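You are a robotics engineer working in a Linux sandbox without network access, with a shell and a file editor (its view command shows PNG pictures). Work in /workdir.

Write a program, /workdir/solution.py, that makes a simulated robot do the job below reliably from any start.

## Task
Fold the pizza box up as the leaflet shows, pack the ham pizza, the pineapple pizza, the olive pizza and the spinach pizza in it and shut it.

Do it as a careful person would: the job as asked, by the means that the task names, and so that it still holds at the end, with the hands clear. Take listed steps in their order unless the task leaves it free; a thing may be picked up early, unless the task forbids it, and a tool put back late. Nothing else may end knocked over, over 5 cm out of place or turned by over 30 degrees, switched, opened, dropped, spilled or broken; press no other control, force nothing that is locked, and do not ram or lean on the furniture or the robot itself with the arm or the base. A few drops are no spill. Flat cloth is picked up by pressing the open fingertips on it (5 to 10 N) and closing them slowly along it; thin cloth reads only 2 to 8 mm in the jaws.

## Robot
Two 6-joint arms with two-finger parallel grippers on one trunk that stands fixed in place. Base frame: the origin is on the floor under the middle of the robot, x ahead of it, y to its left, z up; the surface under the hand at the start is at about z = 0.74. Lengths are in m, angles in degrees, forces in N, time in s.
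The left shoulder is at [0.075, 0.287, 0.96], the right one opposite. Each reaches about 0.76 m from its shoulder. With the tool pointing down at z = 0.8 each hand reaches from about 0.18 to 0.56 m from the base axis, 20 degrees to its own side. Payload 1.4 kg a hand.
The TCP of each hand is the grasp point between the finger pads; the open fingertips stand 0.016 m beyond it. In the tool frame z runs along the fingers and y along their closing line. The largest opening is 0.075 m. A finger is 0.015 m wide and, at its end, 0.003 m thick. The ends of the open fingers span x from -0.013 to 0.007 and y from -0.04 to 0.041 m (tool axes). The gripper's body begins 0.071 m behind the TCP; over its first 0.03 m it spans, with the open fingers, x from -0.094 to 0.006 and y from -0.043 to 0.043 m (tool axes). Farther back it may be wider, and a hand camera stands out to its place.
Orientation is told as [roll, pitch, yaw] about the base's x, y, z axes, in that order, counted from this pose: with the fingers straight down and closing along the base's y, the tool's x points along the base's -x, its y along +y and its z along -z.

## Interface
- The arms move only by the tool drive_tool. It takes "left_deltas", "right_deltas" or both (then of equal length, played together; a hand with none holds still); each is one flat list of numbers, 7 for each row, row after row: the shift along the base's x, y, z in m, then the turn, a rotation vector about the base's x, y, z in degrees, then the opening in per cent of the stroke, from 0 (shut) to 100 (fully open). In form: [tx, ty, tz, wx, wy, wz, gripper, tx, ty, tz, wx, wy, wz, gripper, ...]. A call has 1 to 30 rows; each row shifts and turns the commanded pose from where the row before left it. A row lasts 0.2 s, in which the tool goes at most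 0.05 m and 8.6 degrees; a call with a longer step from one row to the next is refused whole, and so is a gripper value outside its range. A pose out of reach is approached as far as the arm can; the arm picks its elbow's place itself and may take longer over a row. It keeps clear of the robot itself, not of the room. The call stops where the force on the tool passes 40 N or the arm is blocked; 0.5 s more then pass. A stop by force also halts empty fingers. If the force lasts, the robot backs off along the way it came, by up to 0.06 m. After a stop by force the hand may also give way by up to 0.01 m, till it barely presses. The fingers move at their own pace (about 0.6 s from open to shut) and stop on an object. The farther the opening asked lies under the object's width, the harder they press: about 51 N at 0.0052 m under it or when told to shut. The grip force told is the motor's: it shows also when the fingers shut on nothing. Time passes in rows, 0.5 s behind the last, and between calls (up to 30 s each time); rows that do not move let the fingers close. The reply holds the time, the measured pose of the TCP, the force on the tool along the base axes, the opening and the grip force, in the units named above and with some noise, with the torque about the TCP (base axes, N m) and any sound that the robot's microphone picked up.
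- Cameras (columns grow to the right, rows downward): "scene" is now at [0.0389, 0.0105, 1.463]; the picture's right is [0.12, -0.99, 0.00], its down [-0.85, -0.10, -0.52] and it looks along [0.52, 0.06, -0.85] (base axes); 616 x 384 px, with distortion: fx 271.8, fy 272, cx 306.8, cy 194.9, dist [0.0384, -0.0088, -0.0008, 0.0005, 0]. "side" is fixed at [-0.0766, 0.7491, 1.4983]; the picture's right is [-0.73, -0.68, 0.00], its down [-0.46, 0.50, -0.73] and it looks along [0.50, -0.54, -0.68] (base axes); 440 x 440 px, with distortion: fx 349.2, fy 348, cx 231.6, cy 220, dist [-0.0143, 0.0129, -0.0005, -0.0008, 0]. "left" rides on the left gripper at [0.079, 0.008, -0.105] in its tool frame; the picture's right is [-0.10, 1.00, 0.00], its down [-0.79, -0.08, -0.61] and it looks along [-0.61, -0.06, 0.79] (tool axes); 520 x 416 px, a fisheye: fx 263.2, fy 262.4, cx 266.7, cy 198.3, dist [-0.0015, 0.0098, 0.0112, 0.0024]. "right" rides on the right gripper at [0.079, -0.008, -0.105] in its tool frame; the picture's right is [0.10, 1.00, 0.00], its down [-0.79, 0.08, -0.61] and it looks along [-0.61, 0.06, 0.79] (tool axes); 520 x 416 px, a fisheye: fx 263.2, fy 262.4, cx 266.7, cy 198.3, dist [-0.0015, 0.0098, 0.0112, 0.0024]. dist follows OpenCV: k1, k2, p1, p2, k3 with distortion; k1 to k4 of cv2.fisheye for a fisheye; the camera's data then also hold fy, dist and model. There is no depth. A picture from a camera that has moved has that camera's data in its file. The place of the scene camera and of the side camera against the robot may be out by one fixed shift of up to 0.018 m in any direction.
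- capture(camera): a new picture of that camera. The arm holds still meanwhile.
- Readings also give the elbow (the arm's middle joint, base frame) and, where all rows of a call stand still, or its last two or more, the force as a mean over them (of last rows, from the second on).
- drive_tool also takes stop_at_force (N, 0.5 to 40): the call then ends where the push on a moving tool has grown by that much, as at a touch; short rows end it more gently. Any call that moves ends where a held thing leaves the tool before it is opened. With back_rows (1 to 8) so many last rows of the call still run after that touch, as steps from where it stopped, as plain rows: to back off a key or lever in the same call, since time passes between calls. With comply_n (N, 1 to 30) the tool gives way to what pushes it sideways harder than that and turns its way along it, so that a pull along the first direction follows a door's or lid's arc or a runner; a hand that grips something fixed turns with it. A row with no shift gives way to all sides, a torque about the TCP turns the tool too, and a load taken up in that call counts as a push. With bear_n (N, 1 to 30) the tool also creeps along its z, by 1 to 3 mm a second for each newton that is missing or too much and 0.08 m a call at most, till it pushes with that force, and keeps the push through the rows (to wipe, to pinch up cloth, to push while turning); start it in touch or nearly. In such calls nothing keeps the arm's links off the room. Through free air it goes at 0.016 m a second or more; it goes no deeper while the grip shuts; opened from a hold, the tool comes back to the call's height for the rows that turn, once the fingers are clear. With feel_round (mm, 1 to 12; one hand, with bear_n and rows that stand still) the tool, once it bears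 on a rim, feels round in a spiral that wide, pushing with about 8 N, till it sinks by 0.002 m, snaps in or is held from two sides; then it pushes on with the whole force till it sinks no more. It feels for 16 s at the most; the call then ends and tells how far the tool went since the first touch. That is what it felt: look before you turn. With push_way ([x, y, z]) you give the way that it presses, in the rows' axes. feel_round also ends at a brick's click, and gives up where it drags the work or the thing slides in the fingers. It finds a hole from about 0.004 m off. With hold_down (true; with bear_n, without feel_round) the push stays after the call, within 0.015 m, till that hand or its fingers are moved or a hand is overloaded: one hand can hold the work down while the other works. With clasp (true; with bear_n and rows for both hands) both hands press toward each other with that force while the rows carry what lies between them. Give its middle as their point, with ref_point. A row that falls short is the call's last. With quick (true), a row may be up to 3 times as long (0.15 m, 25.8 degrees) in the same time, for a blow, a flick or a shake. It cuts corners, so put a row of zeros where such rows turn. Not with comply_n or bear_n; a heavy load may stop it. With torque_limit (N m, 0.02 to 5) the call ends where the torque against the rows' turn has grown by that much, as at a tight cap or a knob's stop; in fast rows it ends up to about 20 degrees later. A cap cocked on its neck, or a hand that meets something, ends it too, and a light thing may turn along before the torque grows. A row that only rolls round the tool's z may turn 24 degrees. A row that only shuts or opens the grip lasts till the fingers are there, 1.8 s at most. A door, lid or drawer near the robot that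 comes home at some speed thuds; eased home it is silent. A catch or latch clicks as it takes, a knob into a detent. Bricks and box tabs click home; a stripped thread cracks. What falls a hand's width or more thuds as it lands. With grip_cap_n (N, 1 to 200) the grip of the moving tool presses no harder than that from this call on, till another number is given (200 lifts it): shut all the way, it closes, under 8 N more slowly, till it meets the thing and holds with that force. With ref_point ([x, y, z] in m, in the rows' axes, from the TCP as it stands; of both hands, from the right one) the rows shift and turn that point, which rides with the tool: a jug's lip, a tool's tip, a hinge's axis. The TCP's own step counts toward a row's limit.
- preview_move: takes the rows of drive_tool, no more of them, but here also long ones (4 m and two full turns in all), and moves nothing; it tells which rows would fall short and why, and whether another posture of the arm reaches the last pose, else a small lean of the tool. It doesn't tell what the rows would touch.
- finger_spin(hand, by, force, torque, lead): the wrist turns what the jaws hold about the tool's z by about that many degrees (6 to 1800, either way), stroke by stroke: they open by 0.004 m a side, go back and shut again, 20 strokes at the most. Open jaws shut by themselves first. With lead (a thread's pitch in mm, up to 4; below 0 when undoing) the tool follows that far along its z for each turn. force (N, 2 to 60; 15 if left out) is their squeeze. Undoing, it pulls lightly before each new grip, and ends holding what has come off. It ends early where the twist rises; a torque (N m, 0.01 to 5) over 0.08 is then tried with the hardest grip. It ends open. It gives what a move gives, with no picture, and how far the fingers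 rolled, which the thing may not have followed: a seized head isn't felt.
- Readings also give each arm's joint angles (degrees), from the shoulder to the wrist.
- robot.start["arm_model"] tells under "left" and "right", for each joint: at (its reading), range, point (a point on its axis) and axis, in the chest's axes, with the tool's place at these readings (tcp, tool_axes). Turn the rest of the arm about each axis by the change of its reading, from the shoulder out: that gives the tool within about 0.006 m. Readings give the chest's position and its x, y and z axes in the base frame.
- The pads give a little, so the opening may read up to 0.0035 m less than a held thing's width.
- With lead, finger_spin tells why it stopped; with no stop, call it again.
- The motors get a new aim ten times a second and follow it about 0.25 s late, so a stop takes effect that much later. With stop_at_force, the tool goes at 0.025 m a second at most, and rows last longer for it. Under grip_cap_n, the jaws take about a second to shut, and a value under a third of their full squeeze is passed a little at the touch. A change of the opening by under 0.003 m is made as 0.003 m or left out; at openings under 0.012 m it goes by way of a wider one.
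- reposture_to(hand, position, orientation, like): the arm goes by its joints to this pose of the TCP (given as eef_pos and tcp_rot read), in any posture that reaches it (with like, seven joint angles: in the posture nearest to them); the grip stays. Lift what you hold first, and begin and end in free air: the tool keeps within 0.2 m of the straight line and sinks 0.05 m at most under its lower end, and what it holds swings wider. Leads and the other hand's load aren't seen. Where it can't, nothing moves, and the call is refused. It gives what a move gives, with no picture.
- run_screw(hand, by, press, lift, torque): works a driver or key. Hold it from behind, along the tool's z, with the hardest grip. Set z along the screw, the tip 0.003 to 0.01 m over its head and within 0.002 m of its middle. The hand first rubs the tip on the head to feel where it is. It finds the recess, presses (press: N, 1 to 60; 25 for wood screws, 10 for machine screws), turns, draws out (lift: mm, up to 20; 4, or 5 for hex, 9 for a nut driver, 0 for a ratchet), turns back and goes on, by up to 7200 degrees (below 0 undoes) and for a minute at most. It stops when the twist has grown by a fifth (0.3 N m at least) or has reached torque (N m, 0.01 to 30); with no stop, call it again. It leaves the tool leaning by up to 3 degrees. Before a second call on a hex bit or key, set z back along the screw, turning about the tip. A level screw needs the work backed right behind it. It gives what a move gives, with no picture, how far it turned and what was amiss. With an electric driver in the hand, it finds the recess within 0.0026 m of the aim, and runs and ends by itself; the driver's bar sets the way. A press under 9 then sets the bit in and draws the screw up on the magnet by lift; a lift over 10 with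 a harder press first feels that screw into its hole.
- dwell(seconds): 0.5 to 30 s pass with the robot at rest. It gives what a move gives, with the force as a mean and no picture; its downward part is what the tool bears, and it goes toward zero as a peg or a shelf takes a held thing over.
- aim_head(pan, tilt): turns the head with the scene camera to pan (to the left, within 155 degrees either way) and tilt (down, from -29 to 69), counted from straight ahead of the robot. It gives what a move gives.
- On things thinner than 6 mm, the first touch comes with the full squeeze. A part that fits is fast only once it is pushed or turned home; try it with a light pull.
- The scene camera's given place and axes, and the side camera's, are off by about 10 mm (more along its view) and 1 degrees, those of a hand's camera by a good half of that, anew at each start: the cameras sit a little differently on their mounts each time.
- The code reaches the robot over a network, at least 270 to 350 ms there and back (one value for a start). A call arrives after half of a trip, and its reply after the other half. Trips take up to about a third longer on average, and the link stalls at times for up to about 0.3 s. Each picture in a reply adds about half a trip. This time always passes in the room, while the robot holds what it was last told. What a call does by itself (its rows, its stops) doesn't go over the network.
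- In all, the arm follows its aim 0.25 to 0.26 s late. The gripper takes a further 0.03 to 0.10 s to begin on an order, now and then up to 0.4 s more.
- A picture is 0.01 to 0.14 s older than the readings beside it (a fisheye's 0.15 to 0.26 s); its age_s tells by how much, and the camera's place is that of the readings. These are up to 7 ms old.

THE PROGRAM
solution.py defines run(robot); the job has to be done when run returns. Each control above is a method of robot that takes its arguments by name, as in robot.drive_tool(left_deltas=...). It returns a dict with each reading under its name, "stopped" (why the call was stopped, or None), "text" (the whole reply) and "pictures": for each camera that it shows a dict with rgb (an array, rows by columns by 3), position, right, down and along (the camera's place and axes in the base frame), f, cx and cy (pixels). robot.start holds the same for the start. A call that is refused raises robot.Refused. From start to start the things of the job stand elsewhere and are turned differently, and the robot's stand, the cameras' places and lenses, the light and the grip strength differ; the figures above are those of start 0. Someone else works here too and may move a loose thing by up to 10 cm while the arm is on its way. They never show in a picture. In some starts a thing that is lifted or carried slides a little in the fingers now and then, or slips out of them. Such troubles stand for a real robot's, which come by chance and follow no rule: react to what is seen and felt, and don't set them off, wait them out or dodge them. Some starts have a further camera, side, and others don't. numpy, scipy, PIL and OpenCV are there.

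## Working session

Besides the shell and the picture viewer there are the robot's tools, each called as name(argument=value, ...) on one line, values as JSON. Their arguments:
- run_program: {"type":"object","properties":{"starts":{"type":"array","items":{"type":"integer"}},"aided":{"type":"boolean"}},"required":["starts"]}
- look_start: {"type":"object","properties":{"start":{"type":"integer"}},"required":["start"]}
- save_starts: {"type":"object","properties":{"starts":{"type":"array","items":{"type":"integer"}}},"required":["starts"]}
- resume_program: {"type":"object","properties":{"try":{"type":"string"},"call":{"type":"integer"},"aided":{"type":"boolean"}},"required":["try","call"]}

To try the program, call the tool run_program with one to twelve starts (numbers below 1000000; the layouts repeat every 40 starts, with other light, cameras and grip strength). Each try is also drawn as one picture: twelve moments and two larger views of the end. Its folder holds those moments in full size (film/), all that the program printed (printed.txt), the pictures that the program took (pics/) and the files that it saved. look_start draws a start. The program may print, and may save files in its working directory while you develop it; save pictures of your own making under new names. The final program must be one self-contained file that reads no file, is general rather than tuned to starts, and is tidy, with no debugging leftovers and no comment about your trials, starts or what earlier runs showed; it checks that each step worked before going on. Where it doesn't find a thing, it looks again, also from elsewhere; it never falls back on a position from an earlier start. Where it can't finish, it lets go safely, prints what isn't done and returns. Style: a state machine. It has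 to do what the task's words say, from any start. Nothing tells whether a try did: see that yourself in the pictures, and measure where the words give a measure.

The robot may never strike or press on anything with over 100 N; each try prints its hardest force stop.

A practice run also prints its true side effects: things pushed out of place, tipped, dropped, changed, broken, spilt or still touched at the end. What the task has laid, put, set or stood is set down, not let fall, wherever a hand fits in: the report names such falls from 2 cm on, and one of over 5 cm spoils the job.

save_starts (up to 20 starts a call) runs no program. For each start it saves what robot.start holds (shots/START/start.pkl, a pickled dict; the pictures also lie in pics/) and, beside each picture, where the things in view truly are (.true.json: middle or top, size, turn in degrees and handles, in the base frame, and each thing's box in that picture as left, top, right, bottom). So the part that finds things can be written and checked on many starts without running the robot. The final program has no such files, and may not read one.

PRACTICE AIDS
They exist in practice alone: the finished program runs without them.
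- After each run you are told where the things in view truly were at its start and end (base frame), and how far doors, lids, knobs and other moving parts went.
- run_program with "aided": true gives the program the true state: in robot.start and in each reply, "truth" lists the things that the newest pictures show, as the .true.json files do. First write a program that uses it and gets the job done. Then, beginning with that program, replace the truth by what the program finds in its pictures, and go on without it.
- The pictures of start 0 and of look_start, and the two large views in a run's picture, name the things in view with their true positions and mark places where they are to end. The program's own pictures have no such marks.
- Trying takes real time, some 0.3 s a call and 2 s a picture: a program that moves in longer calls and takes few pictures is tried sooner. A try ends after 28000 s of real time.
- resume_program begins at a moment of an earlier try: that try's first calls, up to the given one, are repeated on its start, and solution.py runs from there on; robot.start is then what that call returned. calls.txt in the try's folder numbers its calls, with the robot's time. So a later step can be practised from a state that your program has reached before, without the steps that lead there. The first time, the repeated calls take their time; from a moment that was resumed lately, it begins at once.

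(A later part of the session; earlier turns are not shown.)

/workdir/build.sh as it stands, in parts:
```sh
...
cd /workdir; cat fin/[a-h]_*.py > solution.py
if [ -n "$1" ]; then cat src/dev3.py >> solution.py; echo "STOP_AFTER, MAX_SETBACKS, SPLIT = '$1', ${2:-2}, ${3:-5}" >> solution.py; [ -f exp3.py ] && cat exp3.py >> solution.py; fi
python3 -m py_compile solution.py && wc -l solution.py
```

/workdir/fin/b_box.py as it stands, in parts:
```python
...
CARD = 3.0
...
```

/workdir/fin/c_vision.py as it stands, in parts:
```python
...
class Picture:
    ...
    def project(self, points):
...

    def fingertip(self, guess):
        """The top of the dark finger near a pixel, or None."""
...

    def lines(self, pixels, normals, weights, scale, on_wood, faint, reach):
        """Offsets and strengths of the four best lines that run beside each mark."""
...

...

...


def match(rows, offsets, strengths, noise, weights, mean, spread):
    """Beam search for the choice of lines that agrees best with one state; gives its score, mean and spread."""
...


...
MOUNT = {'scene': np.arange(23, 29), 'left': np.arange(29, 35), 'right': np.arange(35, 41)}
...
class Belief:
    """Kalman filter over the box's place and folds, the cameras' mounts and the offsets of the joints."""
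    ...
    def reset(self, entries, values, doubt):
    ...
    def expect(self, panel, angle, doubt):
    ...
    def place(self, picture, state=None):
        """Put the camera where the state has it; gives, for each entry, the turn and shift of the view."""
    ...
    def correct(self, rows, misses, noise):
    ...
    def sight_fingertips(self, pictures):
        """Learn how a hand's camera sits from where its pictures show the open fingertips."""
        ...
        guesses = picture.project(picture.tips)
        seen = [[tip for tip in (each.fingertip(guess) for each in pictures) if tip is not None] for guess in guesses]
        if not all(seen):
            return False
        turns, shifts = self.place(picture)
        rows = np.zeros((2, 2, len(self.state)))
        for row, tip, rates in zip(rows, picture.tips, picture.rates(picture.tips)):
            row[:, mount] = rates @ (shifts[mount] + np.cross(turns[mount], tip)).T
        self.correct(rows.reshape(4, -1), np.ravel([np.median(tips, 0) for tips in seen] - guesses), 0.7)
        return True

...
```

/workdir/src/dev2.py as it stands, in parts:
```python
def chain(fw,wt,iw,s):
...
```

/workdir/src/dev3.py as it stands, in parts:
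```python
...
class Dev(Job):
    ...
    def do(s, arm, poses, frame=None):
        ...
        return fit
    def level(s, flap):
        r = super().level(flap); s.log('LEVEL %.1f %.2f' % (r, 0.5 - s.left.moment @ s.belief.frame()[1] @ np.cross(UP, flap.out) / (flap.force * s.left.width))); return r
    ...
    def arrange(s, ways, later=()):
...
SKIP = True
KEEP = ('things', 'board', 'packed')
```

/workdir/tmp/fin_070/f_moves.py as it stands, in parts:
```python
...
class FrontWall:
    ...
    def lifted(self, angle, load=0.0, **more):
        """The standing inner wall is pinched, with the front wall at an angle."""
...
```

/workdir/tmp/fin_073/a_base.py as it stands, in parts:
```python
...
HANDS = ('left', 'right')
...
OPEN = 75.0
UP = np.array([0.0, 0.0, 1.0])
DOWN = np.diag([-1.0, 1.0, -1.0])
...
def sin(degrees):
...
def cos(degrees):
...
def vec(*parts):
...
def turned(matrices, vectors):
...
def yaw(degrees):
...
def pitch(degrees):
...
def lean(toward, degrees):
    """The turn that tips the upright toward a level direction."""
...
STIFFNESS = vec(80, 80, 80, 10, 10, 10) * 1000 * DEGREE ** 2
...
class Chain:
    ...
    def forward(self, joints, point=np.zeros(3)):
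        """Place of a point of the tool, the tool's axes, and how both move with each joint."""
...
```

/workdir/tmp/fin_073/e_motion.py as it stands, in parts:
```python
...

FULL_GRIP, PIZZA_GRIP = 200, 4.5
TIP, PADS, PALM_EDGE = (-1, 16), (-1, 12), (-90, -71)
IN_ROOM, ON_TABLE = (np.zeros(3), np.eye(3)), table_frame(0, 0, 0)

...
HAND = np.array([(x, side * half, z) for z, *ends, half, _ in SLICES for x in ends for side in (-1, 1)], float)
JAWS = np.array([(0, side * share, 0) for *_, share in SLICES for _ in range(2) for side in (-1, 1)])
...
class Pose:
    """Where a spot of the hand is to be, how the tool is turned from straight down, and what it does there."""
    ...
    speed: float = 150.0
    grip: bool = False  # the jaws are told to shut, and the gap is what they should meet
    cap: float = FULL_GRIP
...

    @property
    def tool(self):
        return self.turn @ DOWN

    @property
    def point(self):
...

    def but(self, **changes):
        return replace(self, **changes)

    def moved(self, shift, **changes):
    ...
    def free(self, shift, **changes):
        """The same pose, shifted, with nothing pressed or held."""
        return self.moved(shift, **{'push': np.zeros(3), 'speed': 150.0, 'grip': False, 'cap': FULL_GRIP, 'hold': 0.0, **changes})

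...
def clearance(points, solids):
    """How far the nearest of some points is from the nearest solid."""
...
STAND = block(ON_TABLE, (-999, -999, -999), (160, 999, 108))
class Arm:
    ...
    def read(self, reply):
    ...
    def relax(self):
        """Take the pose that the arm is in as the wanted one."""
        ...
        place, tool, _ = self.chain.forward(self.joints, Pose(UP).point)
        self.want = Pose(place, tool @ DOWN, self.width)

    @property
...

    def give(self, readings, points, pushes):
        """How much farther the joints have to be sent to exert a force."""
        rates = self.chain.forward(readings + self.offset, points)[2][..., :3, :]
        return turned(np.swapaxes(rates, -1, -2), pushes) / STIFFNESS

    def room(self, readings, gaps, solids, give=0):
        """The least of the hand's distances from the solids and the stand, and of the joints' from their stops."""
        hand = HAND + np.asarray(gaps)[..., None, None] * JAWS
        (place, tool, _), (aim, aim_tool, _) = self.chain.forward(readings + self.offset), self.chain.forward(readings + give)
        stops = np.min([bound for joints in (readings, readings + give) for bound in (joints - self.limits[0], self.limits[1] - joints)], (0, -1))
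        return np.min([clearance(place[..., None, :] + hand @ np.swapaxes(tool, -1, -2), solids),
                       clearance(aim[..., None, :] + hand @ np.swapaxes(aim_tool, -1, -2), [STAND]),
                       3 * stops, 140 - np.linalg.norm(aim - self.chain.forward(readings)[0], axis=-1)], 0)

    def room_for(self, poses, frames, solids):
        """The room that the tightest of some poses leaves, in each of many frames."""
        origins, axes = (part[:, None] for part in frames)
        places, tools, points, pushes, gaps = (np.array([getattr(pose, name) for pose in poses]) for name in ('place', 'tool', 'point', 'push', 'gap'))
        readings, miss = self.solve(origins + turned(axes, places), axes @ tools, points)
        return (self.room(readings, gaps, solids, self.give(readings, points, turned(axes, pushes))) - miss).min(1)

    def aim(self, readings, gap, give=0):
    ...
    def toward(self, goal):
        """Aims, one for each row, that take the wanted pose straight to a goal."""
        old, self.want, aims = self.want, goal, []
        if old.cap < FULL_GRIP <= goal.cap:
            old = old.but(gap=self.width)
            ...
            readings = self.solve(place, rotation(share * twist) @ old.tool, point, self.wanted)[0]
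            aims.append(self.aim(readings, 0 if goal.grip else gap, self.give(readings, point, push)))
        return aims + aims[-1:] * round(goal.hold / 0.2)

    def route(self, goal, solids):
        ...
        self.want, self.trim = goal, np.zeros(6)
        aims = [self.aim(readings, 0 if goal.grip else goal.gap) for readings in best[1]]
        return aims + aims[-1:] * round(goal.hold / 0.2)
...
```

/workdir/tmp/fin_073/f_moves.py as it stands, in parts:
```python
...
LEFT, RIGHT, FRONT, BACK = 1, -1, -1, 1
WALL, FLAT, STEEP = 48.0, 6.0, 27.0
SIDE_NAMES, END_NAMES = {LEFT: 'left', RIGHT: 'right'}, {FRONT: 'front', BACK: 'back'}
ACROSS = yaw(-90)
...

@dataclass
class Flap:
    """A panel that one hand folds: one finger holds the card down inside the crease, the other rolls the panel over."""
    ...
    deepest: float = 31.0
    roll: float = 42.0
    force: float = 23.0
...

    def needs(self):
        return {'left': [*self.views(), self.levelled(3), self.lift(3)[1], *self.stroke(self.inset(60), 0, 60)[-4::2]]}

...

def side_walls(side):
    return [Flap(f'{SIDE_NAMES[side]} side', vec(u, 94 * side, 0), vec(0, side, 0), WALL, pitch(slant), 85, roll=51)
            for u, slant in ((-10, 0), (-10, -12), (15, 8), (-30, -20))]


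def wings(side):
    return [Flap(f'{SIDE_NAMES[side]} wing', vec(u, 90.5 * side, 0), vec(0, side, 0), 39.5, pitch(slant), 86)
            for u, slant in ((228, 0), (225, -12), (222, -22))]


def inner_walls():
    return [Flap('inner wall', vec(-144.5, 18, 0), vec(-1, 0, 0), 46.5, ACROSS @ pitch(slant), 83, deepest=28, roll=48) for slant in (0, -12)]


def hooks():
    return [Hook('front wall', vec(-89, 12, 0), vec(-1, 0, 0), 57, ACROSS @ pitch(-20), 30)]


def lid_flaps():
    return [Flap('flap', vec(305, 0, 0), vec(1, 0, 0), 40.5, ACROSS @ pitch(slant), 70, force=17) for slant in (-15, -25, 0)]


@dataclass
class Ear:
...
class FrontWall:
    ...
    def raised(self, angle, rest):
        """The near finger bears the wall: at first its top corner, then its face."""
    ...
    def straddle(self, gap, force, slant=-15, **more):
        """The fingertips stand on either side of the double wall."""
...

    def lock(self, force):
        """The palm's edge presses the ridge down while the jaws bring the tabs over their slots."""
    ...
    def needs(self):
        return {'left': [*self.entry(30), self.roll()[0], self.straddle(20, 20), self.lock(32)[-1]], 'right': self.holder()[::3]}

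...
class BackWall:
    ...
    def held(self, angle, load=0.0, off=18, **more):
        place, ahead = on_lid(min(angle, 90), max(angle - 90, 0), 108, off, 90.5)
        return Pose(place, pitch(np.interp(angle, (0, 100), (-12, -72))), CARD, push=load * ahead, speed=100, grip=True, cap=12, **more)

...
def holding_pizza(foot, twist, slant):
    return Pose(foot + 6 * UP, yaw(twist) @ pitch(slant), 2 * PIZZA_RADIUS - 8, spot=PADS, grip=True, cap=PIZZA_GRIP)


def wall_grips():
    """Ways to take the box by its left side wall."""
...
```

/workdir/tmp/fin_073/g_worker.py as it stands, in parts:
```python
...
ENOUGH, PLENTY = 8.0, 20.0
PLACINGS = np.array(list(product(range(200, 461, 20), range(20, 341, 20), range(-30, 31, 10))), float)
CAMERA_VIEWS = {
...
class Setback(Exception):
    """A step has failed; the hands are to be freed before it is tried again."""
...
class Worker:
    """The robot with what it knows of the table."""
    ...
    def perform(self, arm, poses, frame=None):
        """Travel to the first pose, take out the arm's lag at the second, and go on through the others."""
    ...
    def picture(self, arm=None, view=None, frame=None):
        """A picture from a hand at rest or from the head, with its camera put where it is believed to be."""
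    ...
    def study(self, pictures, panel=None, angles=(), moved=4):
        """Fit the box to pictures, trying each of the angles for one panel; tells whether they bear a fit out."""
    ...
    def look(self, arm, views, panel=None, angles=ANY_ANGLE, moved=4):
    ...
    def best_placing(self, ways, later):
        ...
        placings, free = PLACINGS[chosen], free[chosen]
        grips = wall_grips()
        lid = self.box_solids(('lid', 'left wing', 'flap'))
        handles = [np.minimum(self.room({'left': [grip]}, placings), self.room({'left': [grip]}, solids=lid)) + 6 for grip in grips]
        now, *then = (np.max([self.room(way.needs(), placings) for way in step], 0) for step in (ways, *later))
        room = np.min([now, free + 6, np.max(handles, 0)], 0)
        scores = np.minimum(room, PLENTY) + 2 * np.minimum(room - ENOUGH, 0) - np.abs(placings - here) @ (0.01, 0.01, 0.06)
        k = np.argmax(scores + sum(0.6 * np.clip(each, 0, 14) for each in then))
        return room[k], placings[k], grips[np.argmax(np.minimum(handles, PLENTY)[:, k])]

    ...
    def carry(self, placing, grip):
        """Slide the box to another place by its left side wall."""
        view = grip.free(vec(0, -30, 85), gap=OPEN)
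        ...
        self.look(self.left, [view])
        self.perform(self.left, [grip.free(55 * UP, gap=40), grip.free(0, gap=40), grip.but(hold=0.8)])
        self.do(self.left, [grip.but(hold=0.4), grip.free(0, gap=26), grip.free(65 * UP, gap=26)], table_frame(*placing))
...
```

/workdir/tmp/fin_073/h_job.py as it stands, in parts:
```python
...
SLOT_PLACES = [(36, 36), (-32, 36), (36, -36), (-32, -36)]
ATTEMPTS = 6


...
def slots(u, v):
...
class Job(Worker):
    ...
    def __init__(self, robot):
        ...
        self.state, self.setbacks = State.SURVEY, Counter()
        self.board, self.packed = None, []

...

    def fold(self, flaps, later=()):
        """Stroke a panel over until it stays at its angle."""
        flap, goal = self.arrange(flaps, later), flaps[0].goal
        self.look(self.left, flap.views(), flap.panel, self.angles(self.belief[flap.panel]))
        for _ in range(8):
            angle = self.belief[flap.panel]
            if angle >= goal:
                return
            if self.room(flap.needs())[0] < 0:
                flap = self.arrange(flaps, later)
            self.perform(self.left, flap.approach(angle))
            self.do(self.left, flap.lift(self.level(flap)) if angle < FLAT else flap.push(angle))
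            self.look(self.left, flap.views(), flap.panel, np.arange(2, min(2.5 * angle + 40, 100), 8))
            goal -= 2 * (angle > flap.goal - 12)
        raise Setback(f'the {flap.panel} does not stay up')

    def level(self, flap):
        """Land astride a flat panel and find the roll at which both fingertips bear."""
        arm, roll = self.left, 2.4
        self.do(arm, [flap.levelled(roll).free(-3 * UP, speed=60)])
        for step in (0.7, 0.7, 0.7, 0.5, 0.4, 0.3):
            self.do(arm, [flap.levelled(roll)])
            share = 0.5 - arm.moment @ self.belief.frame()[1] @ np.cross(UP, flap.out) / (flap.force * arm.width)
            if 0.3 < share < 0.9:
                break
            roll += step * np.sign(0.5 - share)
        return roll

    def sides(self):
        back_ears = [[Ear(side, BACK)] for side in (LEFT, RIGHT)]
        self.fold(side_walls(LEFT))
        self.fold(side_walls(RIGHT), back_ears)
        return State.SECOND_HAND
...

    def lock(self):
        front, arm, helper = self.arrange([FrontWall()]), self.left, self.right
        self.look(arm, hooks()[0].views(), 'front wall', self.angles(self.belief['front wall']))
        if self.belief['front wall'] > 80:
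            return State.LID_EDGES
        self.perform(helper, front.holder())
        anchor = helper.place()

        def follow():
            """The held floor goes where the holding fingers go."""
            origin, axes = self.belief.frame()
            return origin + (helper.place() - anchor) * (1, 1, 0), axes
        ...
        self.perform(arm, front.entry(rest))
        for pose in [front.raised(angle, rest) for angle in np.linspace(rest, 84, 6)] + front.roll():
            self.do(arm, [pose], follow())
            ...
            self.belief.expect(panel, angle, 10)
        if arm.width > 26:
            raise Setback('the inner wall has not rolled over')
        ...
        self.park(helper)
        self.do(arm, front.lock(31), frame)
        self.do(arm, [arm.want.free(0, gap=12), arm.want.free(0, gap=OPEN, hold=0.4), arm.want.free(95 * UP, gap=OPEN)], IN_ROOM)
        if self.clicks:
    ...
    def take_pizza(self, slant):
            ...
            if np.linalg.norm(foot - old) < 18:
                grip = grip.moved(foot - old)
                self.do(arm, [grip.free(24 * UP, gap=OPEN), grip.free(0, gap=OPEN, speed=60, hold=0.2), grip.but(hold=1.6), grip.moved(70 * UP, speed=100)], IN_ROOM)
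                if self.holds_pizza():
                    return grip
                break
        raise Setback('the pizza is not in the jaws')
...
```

View /workdir/tmp/m.png

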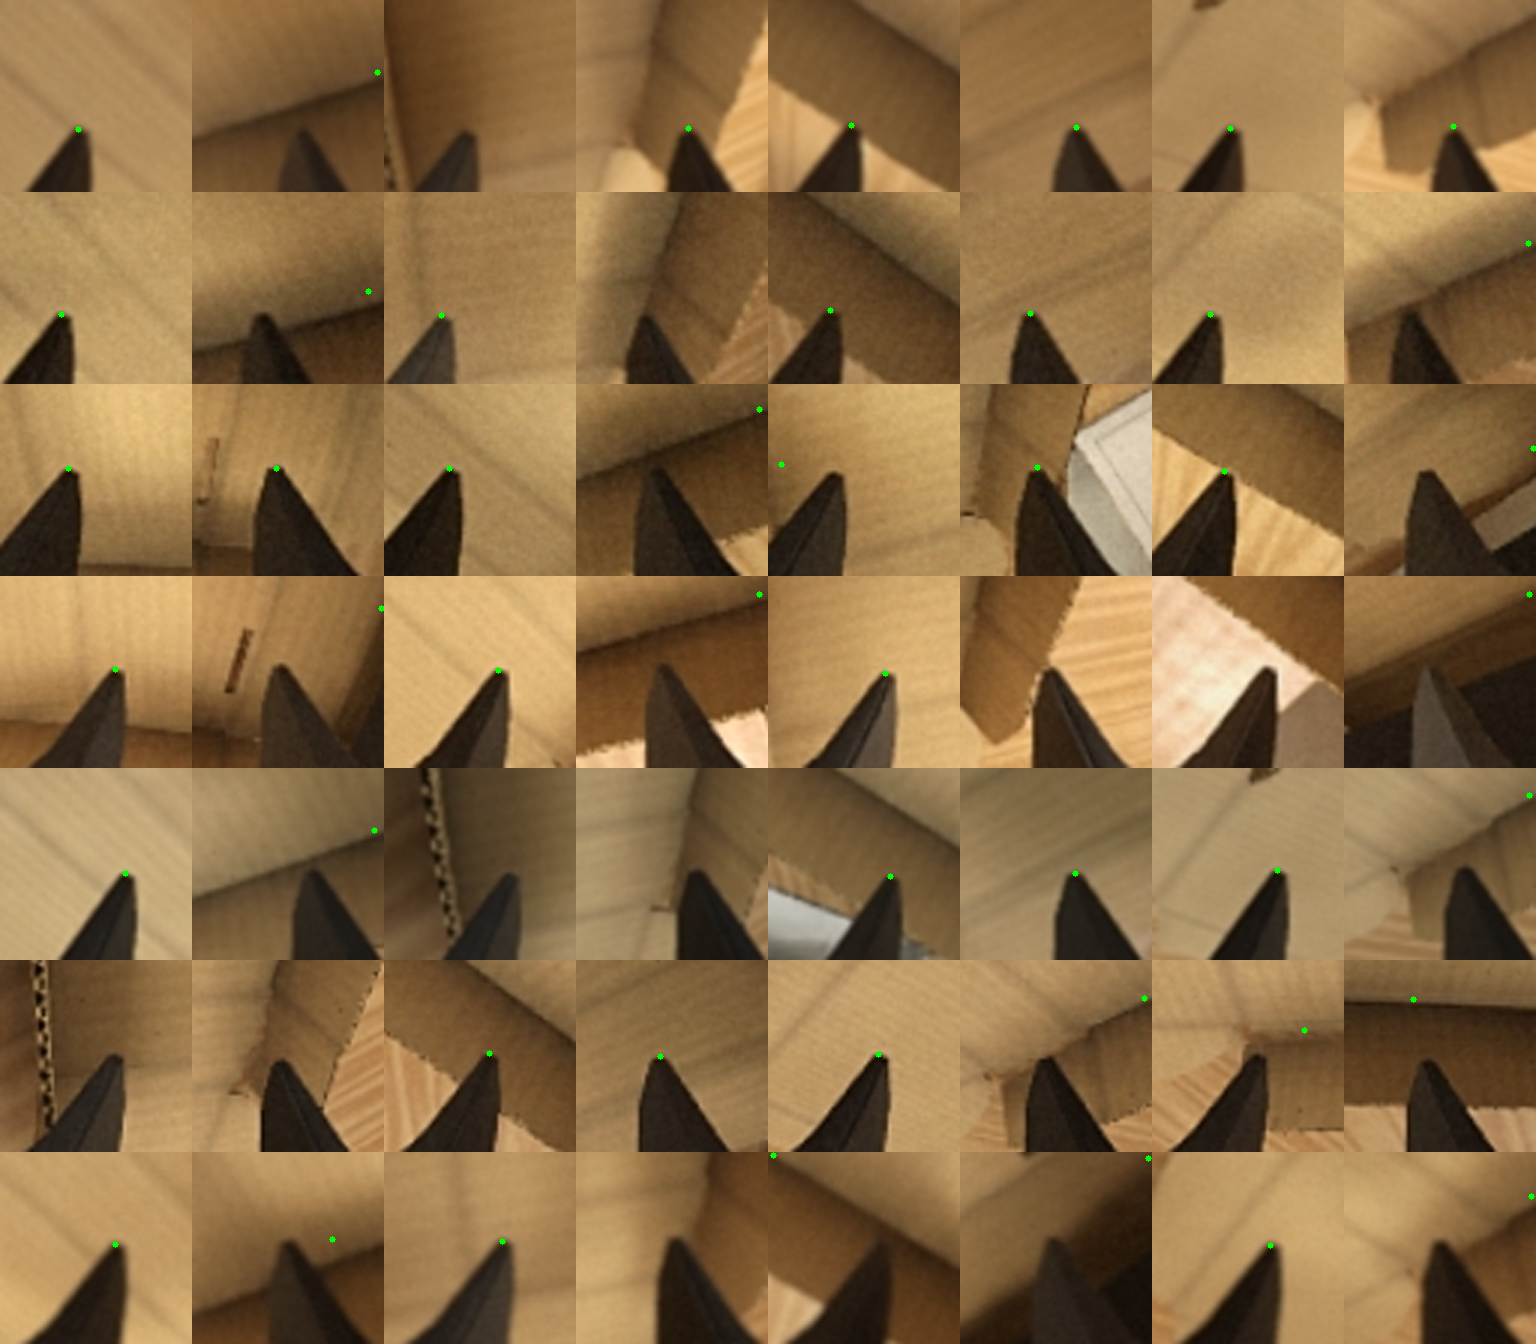

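```bash
cd /workdir && python3 - <<'E'
import sys; sys.path.insert(0,'tools'); from sub import *
between('c',"    def fingertip(self, guess):","    def lines(","")
sub('c',"def match(rows,",'''def fingertip(pictures, guess):
    """The top of the finger near a pixel, or None: it is what stays dark while the scene behind it changes."""
    corner = np.int32(guess) - 32
    patch = np.mean(np.sort([picture.rgb[corner[1]:corner[1] + 64, corner[0]:corner[0] + 64, 0] for picture in pictures], 0)[-3:], 0)
    patch = cv2.resize(cv2.GaussianBlur(patch, (0, 0), 0.7), None, fx=4, fy=4, interpolation=cv2.INTER_CUBIC)
    dark, bright = np.percentile(patch, [2, 40])
    disc = cv2.getStructuringElement(cv2.MORPH_ELLIPSE, (13, 13))
    labels = cv2.connectedComponents(cv2.morphologyEx(np.uint8(patch < (dark + bright) / 2), cv2.MORPH_OPEN, disc))[1]
    rows, columns = np.nonzero(labels == np.bincount(labels[-1], minlength=2)[1:].argmax() + 1)
    if dark > 0.7 * bright or len(rows) == 0 or np.ptp(columns[rows < rows[0] + 12]) > 40:
        return None
    return corner + vec(columns[rows < rows[0] + 12].mean() + 0.5, rows[0]) / 4 - 0.5


def match(rows,''')
between('c',"        seen = [[tip for tip in","        turns, shifts = self.place(picture)\n        rows = np.zeros((2, 2","""        seen = [fingertip(pictures, guess) for guess in guesses]
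        if any(tip is None for tip in seen) or np.linalg.norm(np.diff(seen - guesses, axis=0)) > 30:
            return False
""")
sub('c',"np.ravel([np.median(tips, 0) for tips in seen] - guesses)","np.ravel(seen - guesses)")
E
cat > tools/t28.py <<'E'
from lk import *
rows=[]
for run in sys.argv[1:]:
    row=[]; txt=''
    for h in HANDS:
        L=[l for l in looks(run) if l['moved']==0 and l['pics'][0]['cam']==h][:6 if h=='left' else 4]; b=Belief()
        if not L: row+=[np.zeros((128,128,3),np.uint8)]*2; continue
        P=[pic_of(l['pics'][0]) for l in L]; p=P[0]; b.place(p); g=p.project(p.tips); im=np.mean([p.rgb for p in P],0).astype(np.uint8)[:,:,::-1].copy()
        for x in g:
            t=fingertip(P,x); c=np.int32(x)-32; crop=cv2.resize(im[c[1]:c[1]+64,c[0]:c[0]+64],None,fx=2,fy=2,interpolation=cv2.INTER_CUBIC)
            if t is not None: cv2.circle(crop,np.int32((t-c+.5)*2),2,(0,255,0),-1)
            txt+=' '+(str((t-x).round(1)) if t is not None else 'None'); row.append(crop)
        ok=b.sight_fingertips(P)
        for p in P:
            w=Worker.__new__(Worker); w.belief=b
            if p is P[0]: b.reset(np.arange(17),L[0]['truth'],[4,4,1]+[1]*14)
            w.study([p],moved=0)
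        txt+=' %s %s |'%(ok,b.state[MOUNT[h]])
    print(run[9:],txt); rows.append(np.hstack(row))
rows+=[0*rows[0]]*(-len(rows)%3)
cv2.imwrite('tmp/m.png',np.vstack([np.hstack(rows[i:i+3]) for i in range(0,len(rows),3)]))
E
python3 tools/t28.py $(ls runs | grep 072_); cat tmp/bench.txt
```

```text
0  [-2.4 -2.6] [ 2.4 -3.4] True [-2.1  0.8  4.5  0.4 -0.9  0.2] | [-6.8 10.2] [ 3.9 10.3] True [ 0.2  0.8 12.6 -0.1 -0.4  0.2] |
13  [ 7.6 -4.8] [ 9.4 -3.4] True [-2.6 -6.5  0.3 -0.2  0.1 -0.6] | [-13.1   7.3] [-9.4  6.8] True [ 2.2  4.7  4.6 -0.5  0.1 -0.2] |
18  [ 0.5 -3.8] [ 2.2 -5.2] True [-1.2 -0.6  0.9 -0.1 -0.8  0.6] | [ 5.7 -9.1] [  5.5 -10.2] True [-4.5 -2.5 -3.5 -0.2  0.1  0.4] |
2  [0.9 4.8] [-0.4  4.2] True [ 1.5 -0.7 -0.7 -0.4  0.6  0. ] | [-9.5 -4.9] [-5.  -5.2] True [-3.6  4.   2.  -0.4 -0.1  0.1] |
21  [  4.3 -11.2] [  0.6 -12.2] True [-3.9 -2.  -7.1 -0.3  0.3  0.3] | [-14.9  -8. ] [-13.4  -8.4] True [-3.8  7.5 -1.9 -0.4  0.2 -0.2] |
26  [5.  2.4] [-10.2   5.4] True [  9.8   1.7 -12.2   0.1   0.1  -0.5] | [ 5.5 -1.8] [-3.  -3.3] True [ 4.  -0.2 -8.3  0.2 -0.2  0.4] |
30  [-2.8  5.8] [4.9 4. ] True [-1.8 -1.1  8.5 -0.4 -0.1  0.5] | [8.5 2.8] [7.1 1.2] True [ 2.3 -4.3 -0.4 -0.2 -0.4  0.6] |
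33  [-3.7  1.5] [-6.9  1.7] True [ 2.6  2.8 -2.8 -0.1  0.  -0.1] | [ 4.5 -1.4] [-2.8 -0.2] True [ 2.8 -1.4 -7.2  0.1  0.4 -0.6] |
37  [-5.2  4.4] [-2.3  4.2] True [ 1.2  1.8  4.6 -0.2 -0.5  0.1] | [3.4 4.4] [0.8 4.7] True [ 3.8 -2.3 -0.4 -0.2 -0.3 -0.3] |
5  [-1.1  3.8] [1.4 3.6] True [ 1.1 -1.   3.4 -0.4 -0.3 -0.2] | [11.7  1.2] [13.9  1.8] True [-1.1 -7.3  2.2 -0.   0.   0.1] |
7  [ 9.7 -7.2] [ 4.7 -5.1] True [ 0.3 -4.1 -6.8  0.2  0.1 -0.2] | [ 5.7 -2. ] [-0.1 -3.3] True [ 2.  -0.8 -6.2  0.2  0.   0.4] |
9  [0.7 7. ] [-1.3  7. ] True [ 3.8 -0.2  0.1 -0.3  0.2  0. ] | [-4.3 -4.6] [ 3.4 -4.3] True [-4.5  0.8  5.7 -0.1 -0.6  0.1] |
hard 60 rejected 1 angle med 2.6 >4: 21 >8: 2 box>9: 25 share [[0.84, 0.87, 0.9], [0.74, 0.85, 0.93]] t 2.2
easy 60 rejected 5 angle med 1.7 >4: 3 >8: 0 box>9: 22 share [[0.82, 0.88, 0.91], [0.81, 0.88, 0.93]] t 1.7
5 663 left right wing 0 +6 [4.6 1.1 1.5] [0.99, 0.96]
7 820 left right wing 32 -7 [ 6.7  3.6 -0.1] [0.9, 0.92]
33 494 left inner wall 21 -9 [10.2 -9.1 -2. ] [0.87, 0.9]
13 534 left left wing 77 +6 [-10.2   3.7   1.6] [0.91, 1.0]
33 469 left inner wall 12 -7 [12.5 -8.1 -1.4] [0.89, 0.97]
2 535 left front wall 26 -11 [-0.5 20.1  3.8] [0.84, 0.76]
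30 1020 left right wing 32 -6 [-5.9  4.8 -0.3] [0.99, 1.0]
37 556 left front wall 25 REJ [ 0.1 -2.9 -0.4] [0, 0]
7 413 left inner wall 6 +7 [ 3.5  2.  -0. ] [0.94, 0.97]
18 889 scene None 0 REJ [354.7 146.3  10. ] [0, 0]
13 691 left None 0 REJ [484.5 248.  -17. ] [0, 0]
18 916 scene None 0 REJ [355.5 145.5   4. ] [0, 0]
7 907 left None 0 REJ [549. 294.   7.] [0, 0]
18 893 left None 0 REJ [354.7 146.3  10. ] [0, 0]
18 751 left right wing 31 -6 [ 8.9 -3.5 -1.2] [0.94, 0.88]
```

View /workdir/tmp/m.png

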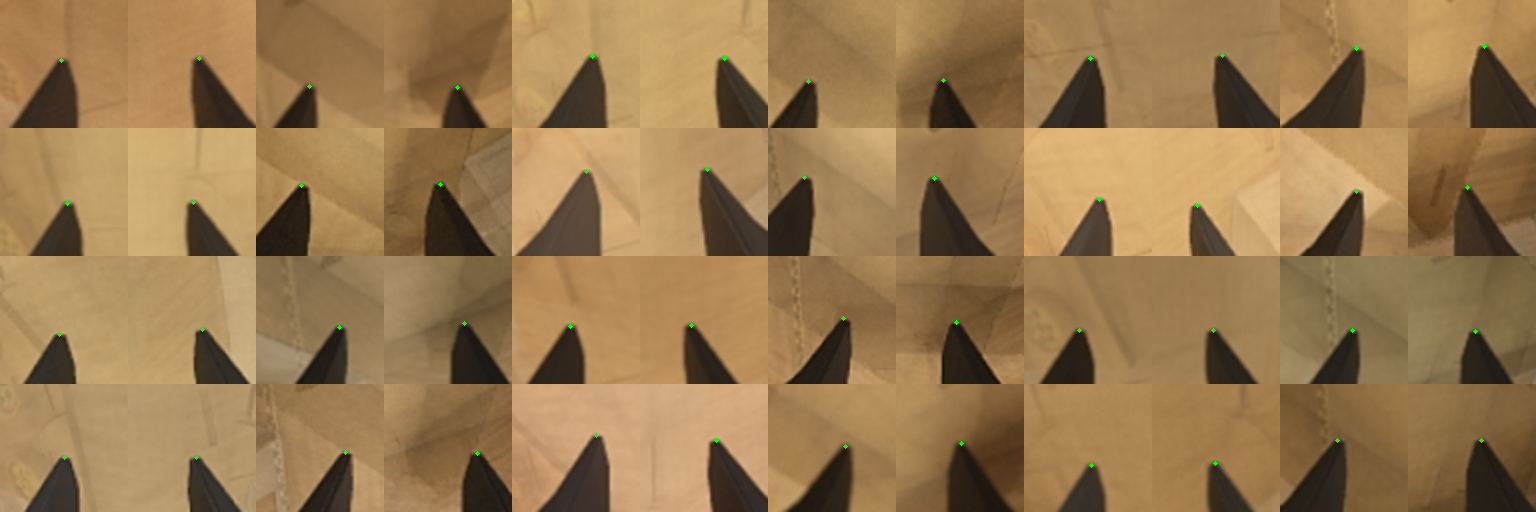

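```bash
cd /workdir && python3 - <<'E'
import sys; sys.path.insert(0,'tools'); from sub import *
# motion
sub('e',"    grip: bool = False  # the jaws are told to shut, and the gap is what they should meet","    grip: float = None  # the opening that the jaws are told, where the gap is what they should meet")
sub('e',"'grip': False,","'grip': None,")
sub('e',"    def but(self, **changes):","""    @property
    def opening(self):
        return self.gap if self.grip is None else self.grip

    def but(self, **changes):""")
sub('e',"FULL_GRIP, PIZZA_GRIP = 200, 4.5\n","FULL_GRIP, PIZZA_GRIP = 200, 4.5\nMOST_TWIST = 20.0  # a tool that stays much farther off its commanded turn counts as blocked\n")
sub('e',"        self.want = Pose(place, tool @ DOWN, self.width)\n","        self.want, self.last_aim = Pose(place, tool @ DOWN, self.width), (*self.sent, self.width)\n")
between('e',"    def give(self","    def room_for(",'''    def give(self, readings, points, pushes):
        """How much farther the joints have to be sent to exert a force, and how far that twists the tool."""
        rates = self.chain.forward(readings + self.offset, points)[2]
        give = turned(np.swapaxes(rates[..., :3, :], -1, -2), pushes) / STIFFNESS
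        twist = np.linalg.norm(turned(rates[..., 3:, :], give), axis=-1)
        return give * MOST_TWIST / np.maximum(twist, MOST_TWIST)[..., None], twist

    def room(self, readings, gaps, solids, give=0):
        """The least of the hand's distances from the solids and the stand, and of the joints' from their stops."""
        hand = HAND + np.asarray(gaps)[..., None, None] * JAWS
        (place, tool, _), (aim, aim_tool, _) = self.chain.forward(readings + self.offset), self.chain.forward(readings + give)
        stops = np.min([bound for joints in (readings, readings + give) for bound in (joints - self.limits[0], self.limits[1] - joints)], (0, -1))
        return np.min([clearance(place[..., None, :] + hand @ np.swapaxes(tool, -1, -2), solids),
                       clearance(aim[..., None, :] + hand @ np.swapaxes(aim_tool, -1, -2), [STAND]),
                       3 * stops, 140 - np.linalg.norm(aim - self.chain.forward(readings)[0], axis=-1)], 0)

''')
sub('e',"        return (self.room(readings, gaps, solids, self.give(readings, points, turned(axes, pushes))) - miss).min(1)",
"        give, twist = self.give(readings, points, turned(axes, pushes))\n        return (np.minimum(self.room(readings, gaps, solids, give), 12 + 2 * (MOST_TWIST - twist)) - miss).min(1)")
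sub('e','''        """Aims, one for each row, that take the wanted pose straight to a goal."""
        old, self.want, aims = self.want, goal, []
''','''        """Aims, one for each row, that take the wanted pose straight to a goal; a grip comes first, in a row that waits for it."""
        old, self.want = self.want, goal
        aims = [] if goal.grip in (None, old.grip) else [(*self.last_aim[:2], goal.grip)]
''')
sub('e',"aims.append(self.aim(readings, 0 if goal.grip else gap, self.give(readings, point, push)))","aims.append(self.aim(readings, goal.but(gap=gap).opening, self.give(readings, point, push)[0]))")
sub('e',"self.aim(readings, 0 if goal.grip else goal.gap) for","self.aim(readings, goal.opening) for")
# moves
sub('f',"WALL, FLAT, STEEP = 48.0, 6.0, 27.0","WALL, FLAT, STEEP = 48.0, 9.0, 20.0")
between('f',"    roll: float = 42.0","def side_walls(",'''    roll: float = 48.0
    force: float = 23.0

    def pose(self, inset, roll, gap, load=1.0, z=CARD, share=0.0, **more):
        turn, inner = lean(self.out, roll) @ self.turn, -np.sign(self.turn[:, 1] @ self.out)
        place = self.hinge - inset * self.out + z * UP - inner * share * gap * turn[:, 1]
        return Pose(place, turn, gap, inner * (1 - 2 * share), -load * self.force * (UP + 0.15 * self.out), **more)

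    def views(self):
        """From one side alone, the panel's edge looks the same at two angles."""
        return [Pose(self.hinge + offset * self.out + 95 * UP, self.turn, OPEN) for offset in (-62, 18)]

    def inset(self, angle):
        return min(18, 64 - self.width) if angle < FLAT else min(self.deepest, 69 - self.width * cos(angle))

    def approach(self, angle):
        inset = self.inset(angle) - 5
        above = self.pose(inset, 2, OPEN, 0, 22 + self.width * sin(angle), hold=0.2)
        return [above.free(40 * UP), above, self.pose(inset, 2, OPEN, 0, 8, speed=80)]

    def levelled(self, roll):
        return self.pose(self.inset(0), roll, min(self.inset(0) + self.width + 9, OPEN), share=0.3, hold=0.2)

    def lift(self, roll):
        """The edge of the flat panel is pinched against the grip of the pressing finger, and lifted."""
        inset, pinch = self.inset(0), {'grip': 0, 'cap': 0.68 * self.force}
        return [self.pose(inset, roll, inset + self.width - 1, share=0.3, hold=0.2, **pinch), self.pose(inset, -30, inset + self.width - 5, 0.9, **pinch)]

    def landing(self, angle):
        inset, roll = self.inset(angle), np.interp(angle, (10, 25), (-1, -2.5))
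        return [self.pose(inset, roll, OPEN, 0, 0, speed=60), self.pose(inset, roll, OPEN, 0.9, hold=0.2)]

    def stroke(self, angle):
        """The outer finger takes the slanting panel along; a harder pinch would make the inner one slip."""
        inset, pinch = self.inset(angle), {'grip': 0, 'cap': 0.5 * self.force}
        return [*self.landing(angle), self.pose(inset, -5, 62, 0.9, **pinch), self.pose(inset, -40, 45, 0.9, hold=0.6, **pinch)]

    def is_over(self, angle, gap):
        """Whether the jaws have closed over the panel, instead of sticking on its edge."""
        return angle > STEEP and gap < 0.77 * self.inset(angle) + 0.4 * self.width

    def overbend(self, angle):
        """The panel goes far over, and is held there for the card to yield."""
        inset = self.inset(angle)
        return [self.pose(inset, -self.roll, 20, 0.75, grip=0, cap=0.87 * self.force, hold=11), self.pose(inset, -38, 48, 0.6)]

    def leave(self, angle):
        inset = self.inset(angle)
        return [self.pose(inset, -20, 70, 0.2), self.pose(inset, -3, OPEN, 0, 12), self.pose(inset, 0, OPEN, 0, 90)]

    def needs(self):
        return {'left': [*self.views(), self.levelled(3), self.stroke(20)[-1], self.overbend(60)[0]]}


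class Hook(Flap):
    """The front wall, with the inner wall standing on it, may not go past the upright."""

    def stroke(self, angle):
        inset = self.inset(angle)
        pinch = {'grip': 0.7 * inset + 47, 'cap': 0.5 * self.force}
        return [*self.landing(angle), self.pose(inset, -5, 68, 0.9, **pinch), self.pose(inset, -45, pinch['grip'], 0.9, hold=3, **pinch)]

    def is_over(self, angle, gap):
        return False

    def needs(self):
        return {'left': [*self.views(), self.levelled(3), self.stroke(20)[-1]]}


''')
between('f',"def side_walls(","@dataclass\nclass Ear",'''def side_walls(side):
    return [Flap(f'{SIDE_NAMES[side]} side', vec(u, 94 * side, 0), vec(0, side, 0), WALL, pitch(slant), 82, roll=51)
            for u, slant in ((-10, 0), (-10, -12), (20, 0), (-30, -20))]


def wings(side):
    return [Flap(f'{SIDE_NAMES[side]} wing', vec(u, 90.5 * side, 0), vec(0, side, 0), 39.5, pitch(slant), 85)
            for u, slant in ((228, 0), (225, -12), (222, -22))]


def inner_walls():
    return [Flap('inner wall', vec(-144.5, 18, 0), vec(-1, 0, 0), 46.5, ACROSS @ pitch(slant), 82, deepest=28) for slant in (0, -12)]


def hooks():
    return [Hook('front wall', vec(-89, 12, 0), vec(-1, 0, 0), 57, ACROSS @ pitch(-20), 32)]


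def lid_flaps():
    return [Flap('flap', vec(305, 0, 0), vec(1, 0, 0), 40.5, ACROSS @ pitch(slant), 70, roll=43, force=17) for slant in (-15, -25, 0)]


''')
between('f',"    def lock(self, force):","    def needs(self):\n        return {'left': [*self.entry",'''    def lock(self):
        """The palm's edge presses the ridge down, till the tabs stand on the floor."""
        palm = Pose(vec(self.RIDGE, -65, 54), self.turn(0, 23), 12, push=-20 * UP, spot=PALM_EDGE, speed=50)
        return [self.straddle(14, 10), self.straddle(14, 10, 15), palm, palm.but(push=-31 * UP, hold=0.6)]

    def knead(self, cap):
        """The jaws work the tabs to and fro over their slots."""
        palm = self.lock()[-1]
        return [palm.but(grip=0, cap=cap), palm]

''')
sub('f',"self.lock(32)[-1]","self.lock()[-1]")
sub('f',"speed=100, grip=True, cap=12","speed=100, grip=0, cap=12")
sub('f',"spot=PADS, grip=True,","spot=PADS, grip=0,")
sub('f',"return Pose(foot + 6 * UP, yaw(twist)","return Pose(foot + 7 * UP, yaw(twist)")
s=open('fin/f_moves.py').read(); s=s[:s.index("def wall_grips():")]+'''def handles(belief):
    """Ways to take the box: by its left side wall or, while the lid lies flat, by its left wing."""
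    grips = [(vec(u, 94, 28), slant) for u, slant in ((35, -5), (35, -20), (0, -20), (-35, -22), (45, 10))]
    if belief['left wing'] > 70 and belief['back wall'] < 10:
        grips += [(vec(u, 90.5, 22), slant) for u, slant in ((200, -5), (200, -22), (250, 0))]
    return [Pose(place, pitch(slant), CARD, grip=0, cap=25, speed=90) for place, slant in grips]
'''; open('fin/f_moves.py','w').write(s)
# worker
sub('g',"product(range(200, 461, 20)","product(range(160, 461, 20)")
between('g',"        grips = wall_grips()","        now, *then","""        grips, lid = handles(self.belief), self.box_solids(('lid', 'left wing', 'flap')) * bool(self.belief['back wall'] > 10)
        holds = [np.minimum(self.room({'left': [grip]}, placings), self.room({'left': [grip]}, solids=lid)) + 6 for grip in grips]
""")
sub('g',"np.max(handles, 0)]","np.max(holds, 0)]"); sub('g',"np.minimum(handles, PLENTY)","np.minimum(holds, PLENTY)")
sub('g',"Slide the box to another place by its left side wall.","Slide the box to another place.")
sub('g',"grip.free(0, gap=40), grip.but(hold=0.8)])","grip.free(0, gap=40), grip])")
# job
between('h',"    def fold(self, flaps","    def level(",'''    def fold(self, flaps, later=()):
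        """Stroke a panel over until it stays at its angle."""
        panel, goal = flaps[0].panel, flaps[0].goal
        if panel in self.folded:
            return
        flap = self.arrange(flaps, later)
        self.look(self.left, flap.views(), panel if self.setbacks[self.state] else None)
        for _ in range(STROKES):
            angle = self.belief[panel]
            if angle >= goal:
                self.folded.add(panel)
                return
            if self.room(flap.needs())[0] < 0:
                flap = self.arrange(flaps, later)
            self.stroke(flap, angle)
            self.look(self.left, flap.views(), panel, np.arange(2, min(2.5 * angle + 40, 100), 8))
            goal -= 3 * (angle > flap.goal - 12)
        raise Setback(f'the {panel} does not stay up')

    def stroke(self, flap, angle):
        """A stop on the way only cuts the stroke short."""
        arm = self.left
        self.perform(arm, flap.approach(angle))
        try:
            self.do(arm, flap.lift(self.level(flap)) if angle < FLAT else flap.stroke(angle))
            if flap.is_over(angle, arm.width):
                self.do(arm, flap.overbend(angle))
        except Setback:
            arm.relax()
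        self.do(arm, flap.leave(angle))

''')
sub('h',"ATTEMPTS = 6\n","ATTEMPTS, STROKES = 6, 9\n")
sub('h',"self.board, self.packed = None, []","self.board, self.folded, self.packed = None, set(), []")
between('h',"        for pose in [front.raised(","        if arm.width > 26:","""        def work(poses):
            for pose in poses:
                self.do(arm, [pose], follow())
                arm.correct(vec(1, 1, 1, 3, 3, 3))

        work(front.raised(angle, rest) for angle in np.linspace(rest, 84, 6))
        work(front.roll()[:1])
        if np.linalg.norm(arm.place() - arm.want.place) > 14:
            raise Setback('the front wall has not come upright')
        work(front.roll()[1:])
        for panel, angle in (('front wall', 50), ('wall top', 25), ('inner wall', 87)):
            self.belief.expect(panel, angle, 10)
""")
sub('h',"        self.do(arm, front.lock(31), frame)\n","""        self.do(arm, front.lock(), frame)
        for cap in (5, 5, 8, 8, 12):
            if self.clicks < 2:
                self.do(arm, front.knead(cap), frame)
""")
sub('h',"""                grip = grip.moved(foot - old)
                self.do(arm, [grip.free(24 * UP, gap=OPEN), grip.free(0, gap=OPEN, speed=60, hold=0.2), grip.but(hold=1.6), grip.moved(70 * UP, speed=100)], IN_ROOM)
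""","""                grip = grip.moved(foot - old)
                self.do(arm, [grip.free(24 * UP, gap=OPEN), grip.free(0, gap=OPEN, speed=60, hold=0.2)], IN_ROOM)
                grip = grip.moved(1.5 * max(arm.place()[2] - grip.place[2] - 3, 0) * UP)
                self.do(arm, [grip.free(0, gap=OPEN), grip.but(hold=1.0), grip.moved(70 * UP, speed=100)], IN_ROOM)
""")
sub('src/dev3.py',"KEEP = ('things', 'board', 'packed')","KEEP = ('things', 'board', 'packed', 'folded')")
E
grep -n "grip=True\|wall_grips\|\.push(" fin/*.py tools/plan.py tools/fake.py; cat tools/plan.py | head -40; grep -h "raise\|fw=6[0-9]\|fw=7[0-9]\|fw=8[0-9]" runs/072_start{5,21,37,18,0,9}/dev.txt | grep " do L" | cut -c1-110 | head -30
```

```text
from vis import *
import time
LAY=pickle.load(open('tmp/layouts.pkl','rb'))
class P(Job):
    def carry(s,placing,grip):
        s.belief.state[BOX]=placing; s.txt+=' >%d,%d,%d'%tuple(placing)
    def arrange(s,ways,later=(),name=''):
        w=Job.arrange(s,ways,later); s.txt+=' %s%d:%d'%(name,[w is x for x in ways].index(True),s.room(w.needs())[0]); return w
def make(s,k=0):
    st=pickle.load(open(f'shots/{s}/start.pkl','rb')); j=P(types.SimpleNamespace(start=st)); j.txt=''; l=LAY[s]
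    j.belief.state[BOX]=l['box']; lf=l['leaflet'] if l['sure'] else vec(560,380,0)
    for h in HANDS: j.belief.state[OFFSET[h]]=k*vec(0,-.65,.8,-1,0,0)
    import vis
    vis.find_board=lambda p:(l["board"],1); vis.find_leaflet=lambda p:(lf,1)
    j.place_things(Picture('scene',st['pictures']['scene'])); return j
def sim(s,k):
    j=make(s,k); E=lambda n,a:j.belief.expect(n,a,1)
    j.arrange(side_walls(LEFT),name='ls'); E('left side',88)
    j.arrange(side_walls(RIGHT),[[Ear(x,BACK)] for x in (LEFT,RIGHT)],'rs'); E('right side',88)
    ears=[Ear(RIGHT,BACK),Ear(LEFT,BACK),Ear(RIGHT,FRONT),Ear(LEFT,FRONT)]; steps=[[e] for e in ears]+[inner_walls(),hooks()]
    for i,e in enumerate(ears): j.arrange([e],steps[i+1:i+3],''.join(w[0] for w in e.panel.split())); E(e.panel,90)
    j.arrange(inner_walls(),[hooks(),[FrontWall()]],'iw'); E('inner wall',90); j.arrange(hooks(),[[FrontWall()]],'hk'); E('front wall',33)
    j.arrange([FrontWall()],name='fw'); E('front wall',89); E('wall top',88)
    steps=[wings(LEFT),wings(RIGHT),lid_flaps()]
    for i,f in enumerate(steps): j.arrange(f,steps[i+1:],['lw','rw','fl'][i]); E(f[0].panel,88)
    j.arrange([BackWall()],[slots(*SLOT_PLACES[0]),slots(*SLOT_PLACES[-1])],'bw'); E('back wall',39)
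    for p in SLOT_PLACES: j.arrange(slots(*p),[slots(*SLOT_PLACES[-1])],'p')
    j.arrange([Lid(x,39,0) for x in (-12,-25)],name='lid')
    print(s,LAY[s]['box'].round(),j.txt,flush=True)
if __name__=='__main__':
    for s in map(int,sys.argv[2:]): t=time.time(); sim(s,float(sys.argv[1])); print('   %.0fs'%(time.time()-t))
534 do L[-98 52 30] e[1 5 1] F[10 -3 -2] w73/3 | 440 121 6 lfe=86 rfe=86 fw=69
535 do L[-92 52 32] e[4 5 3] F[10 -6 -1] w73/2 |  lfe=88 rfe=88 fw=80
536 do L[-93 46 32] e[4 -1 3] F[1 -1 -6] w50/1 |  fw=83
537 do L[-96 42 32] e[1 -5 3] F[3 -2 4] w41/1 |  fw=76 iw=103
538 do L[-93 41 31] e[4 -6 3] F[4 -1 0] w37/2 |  lfe=92 rfe=92 fw=81 iw=108
539 do L[-91 41 26] e[6 -6 -1] F[4 -2 -4] w29/1 |  ls=88 rs=88 lfe=89 rfe=89 fw=86 wt=5 iw=127
540 do L[-90 42 27] e[7 -5 2] F[5 -1 -6] w24/1 |  fw=89 iw=135
601 do L[-67 6 2] e[7 -5 -1] F[9 -1 -25] w60/0 |  lfe=86 rfe=86 fw=72
613 do L[-68 8 2] e[6 -3 -1] F[9 -1 -24] w58/5 |  rs=82 rfe=87 fw=75
637 do L[-99 48 28] e[-1 3 -1] F[5 -1 8] w74/3 |  rfe=86 fw=70
638 do L[-91 49 30] e[2 4 0] F[9 -3 -2] w74/2 |  lfe=89 rfe=89 fw=86
640 do L[-93 44 29] e[2 0 0] F[1 0 -4] w50/0 | 455 132 12 fw=84
641 do L[-94 44 30] e[-1 0 1] F[3 -2 5] w43/1 |  fw=80 iw=97
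642 do L[-92 43 29] e[1 -1 1] F[2 -1 3] w35/2 |  ls=84 fw=84 iw=108
643 do L[-90 42 26] e[3 -2 -1] F[5 -3 -4] w29/1 |  ls=86 rs=86 fw=89 wt=7 iw=124
567 do L[-96 47 30] e[2 6 1] F[8 -5 -1] w73/3 | 437 92 6 rs=84 lfe=87 rfe=87 fw=74
568 do L[-91 45 31] e[5 5 2] F[8 -6 -1] w73/2 |  lfe=89 rfe=89 fw=84
570 do L[-96 33 31] e[1 -8 2] F[3 -2 5] w43/0 |  fw=78 iw=98
571 do L[-94 33 32] e[2 -8 4] F[2 1 3] w36/0 |  lfe=91 fw=82 iw=106
574 do L[-91 34 29] e[5 -6 2] F[4 -1 -4] w29/1 |  ls=87 rs=87 lfe=89 fw=86 wt=6 iw=122
602 do L[-98 43 29] e[2 1 1] F[5 -2 -1] w75/0 |  lfe=87 rfe=87 fw=71
603 do L[-95 43 30] e[2 1 1] F[7 -3 0] w75/1 |  fw=78
604 do L[-92 43 31] e[1 1 2] F[7 -4 -2] w75/0 |  lfe=89 rfe=89 fw=83
607 do L[-94 42 27] e[-1 0 -2] F[2 0 -4] w50/1 | 437 104 5 lfe=88 rfe=88 fw=81
608 do L[-95 41 27] e[-3 0 -2] F[3 -1 1] w43/1 |  fw=78
609 do L[-93 41 27] e[-1 -1 -1] F[3 0 4] w35/1 |  fw=83 iw=104
610 do L[-91 41 26] e[1 -1 -1] F[5 -3 -4] w29/1 |  fw=87 wt=18 iw=115
527 do L[-65 1 1] e[5 -3 -2] F[9 -3 -25] w59/0 |  rs=82 lfe=86 rfe=86 fw=72
551 do L[-95 40 30] e[0 0 1] F[7 -3 4] w75/2 | 454 48 17 lfe=86 rfe=86 fw=72
554 do L[-91 40 29] e[1 2 0] F[2 0 -3] w50/1 | 458 49 16 lfe=88 rfe=88 fw=82
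```

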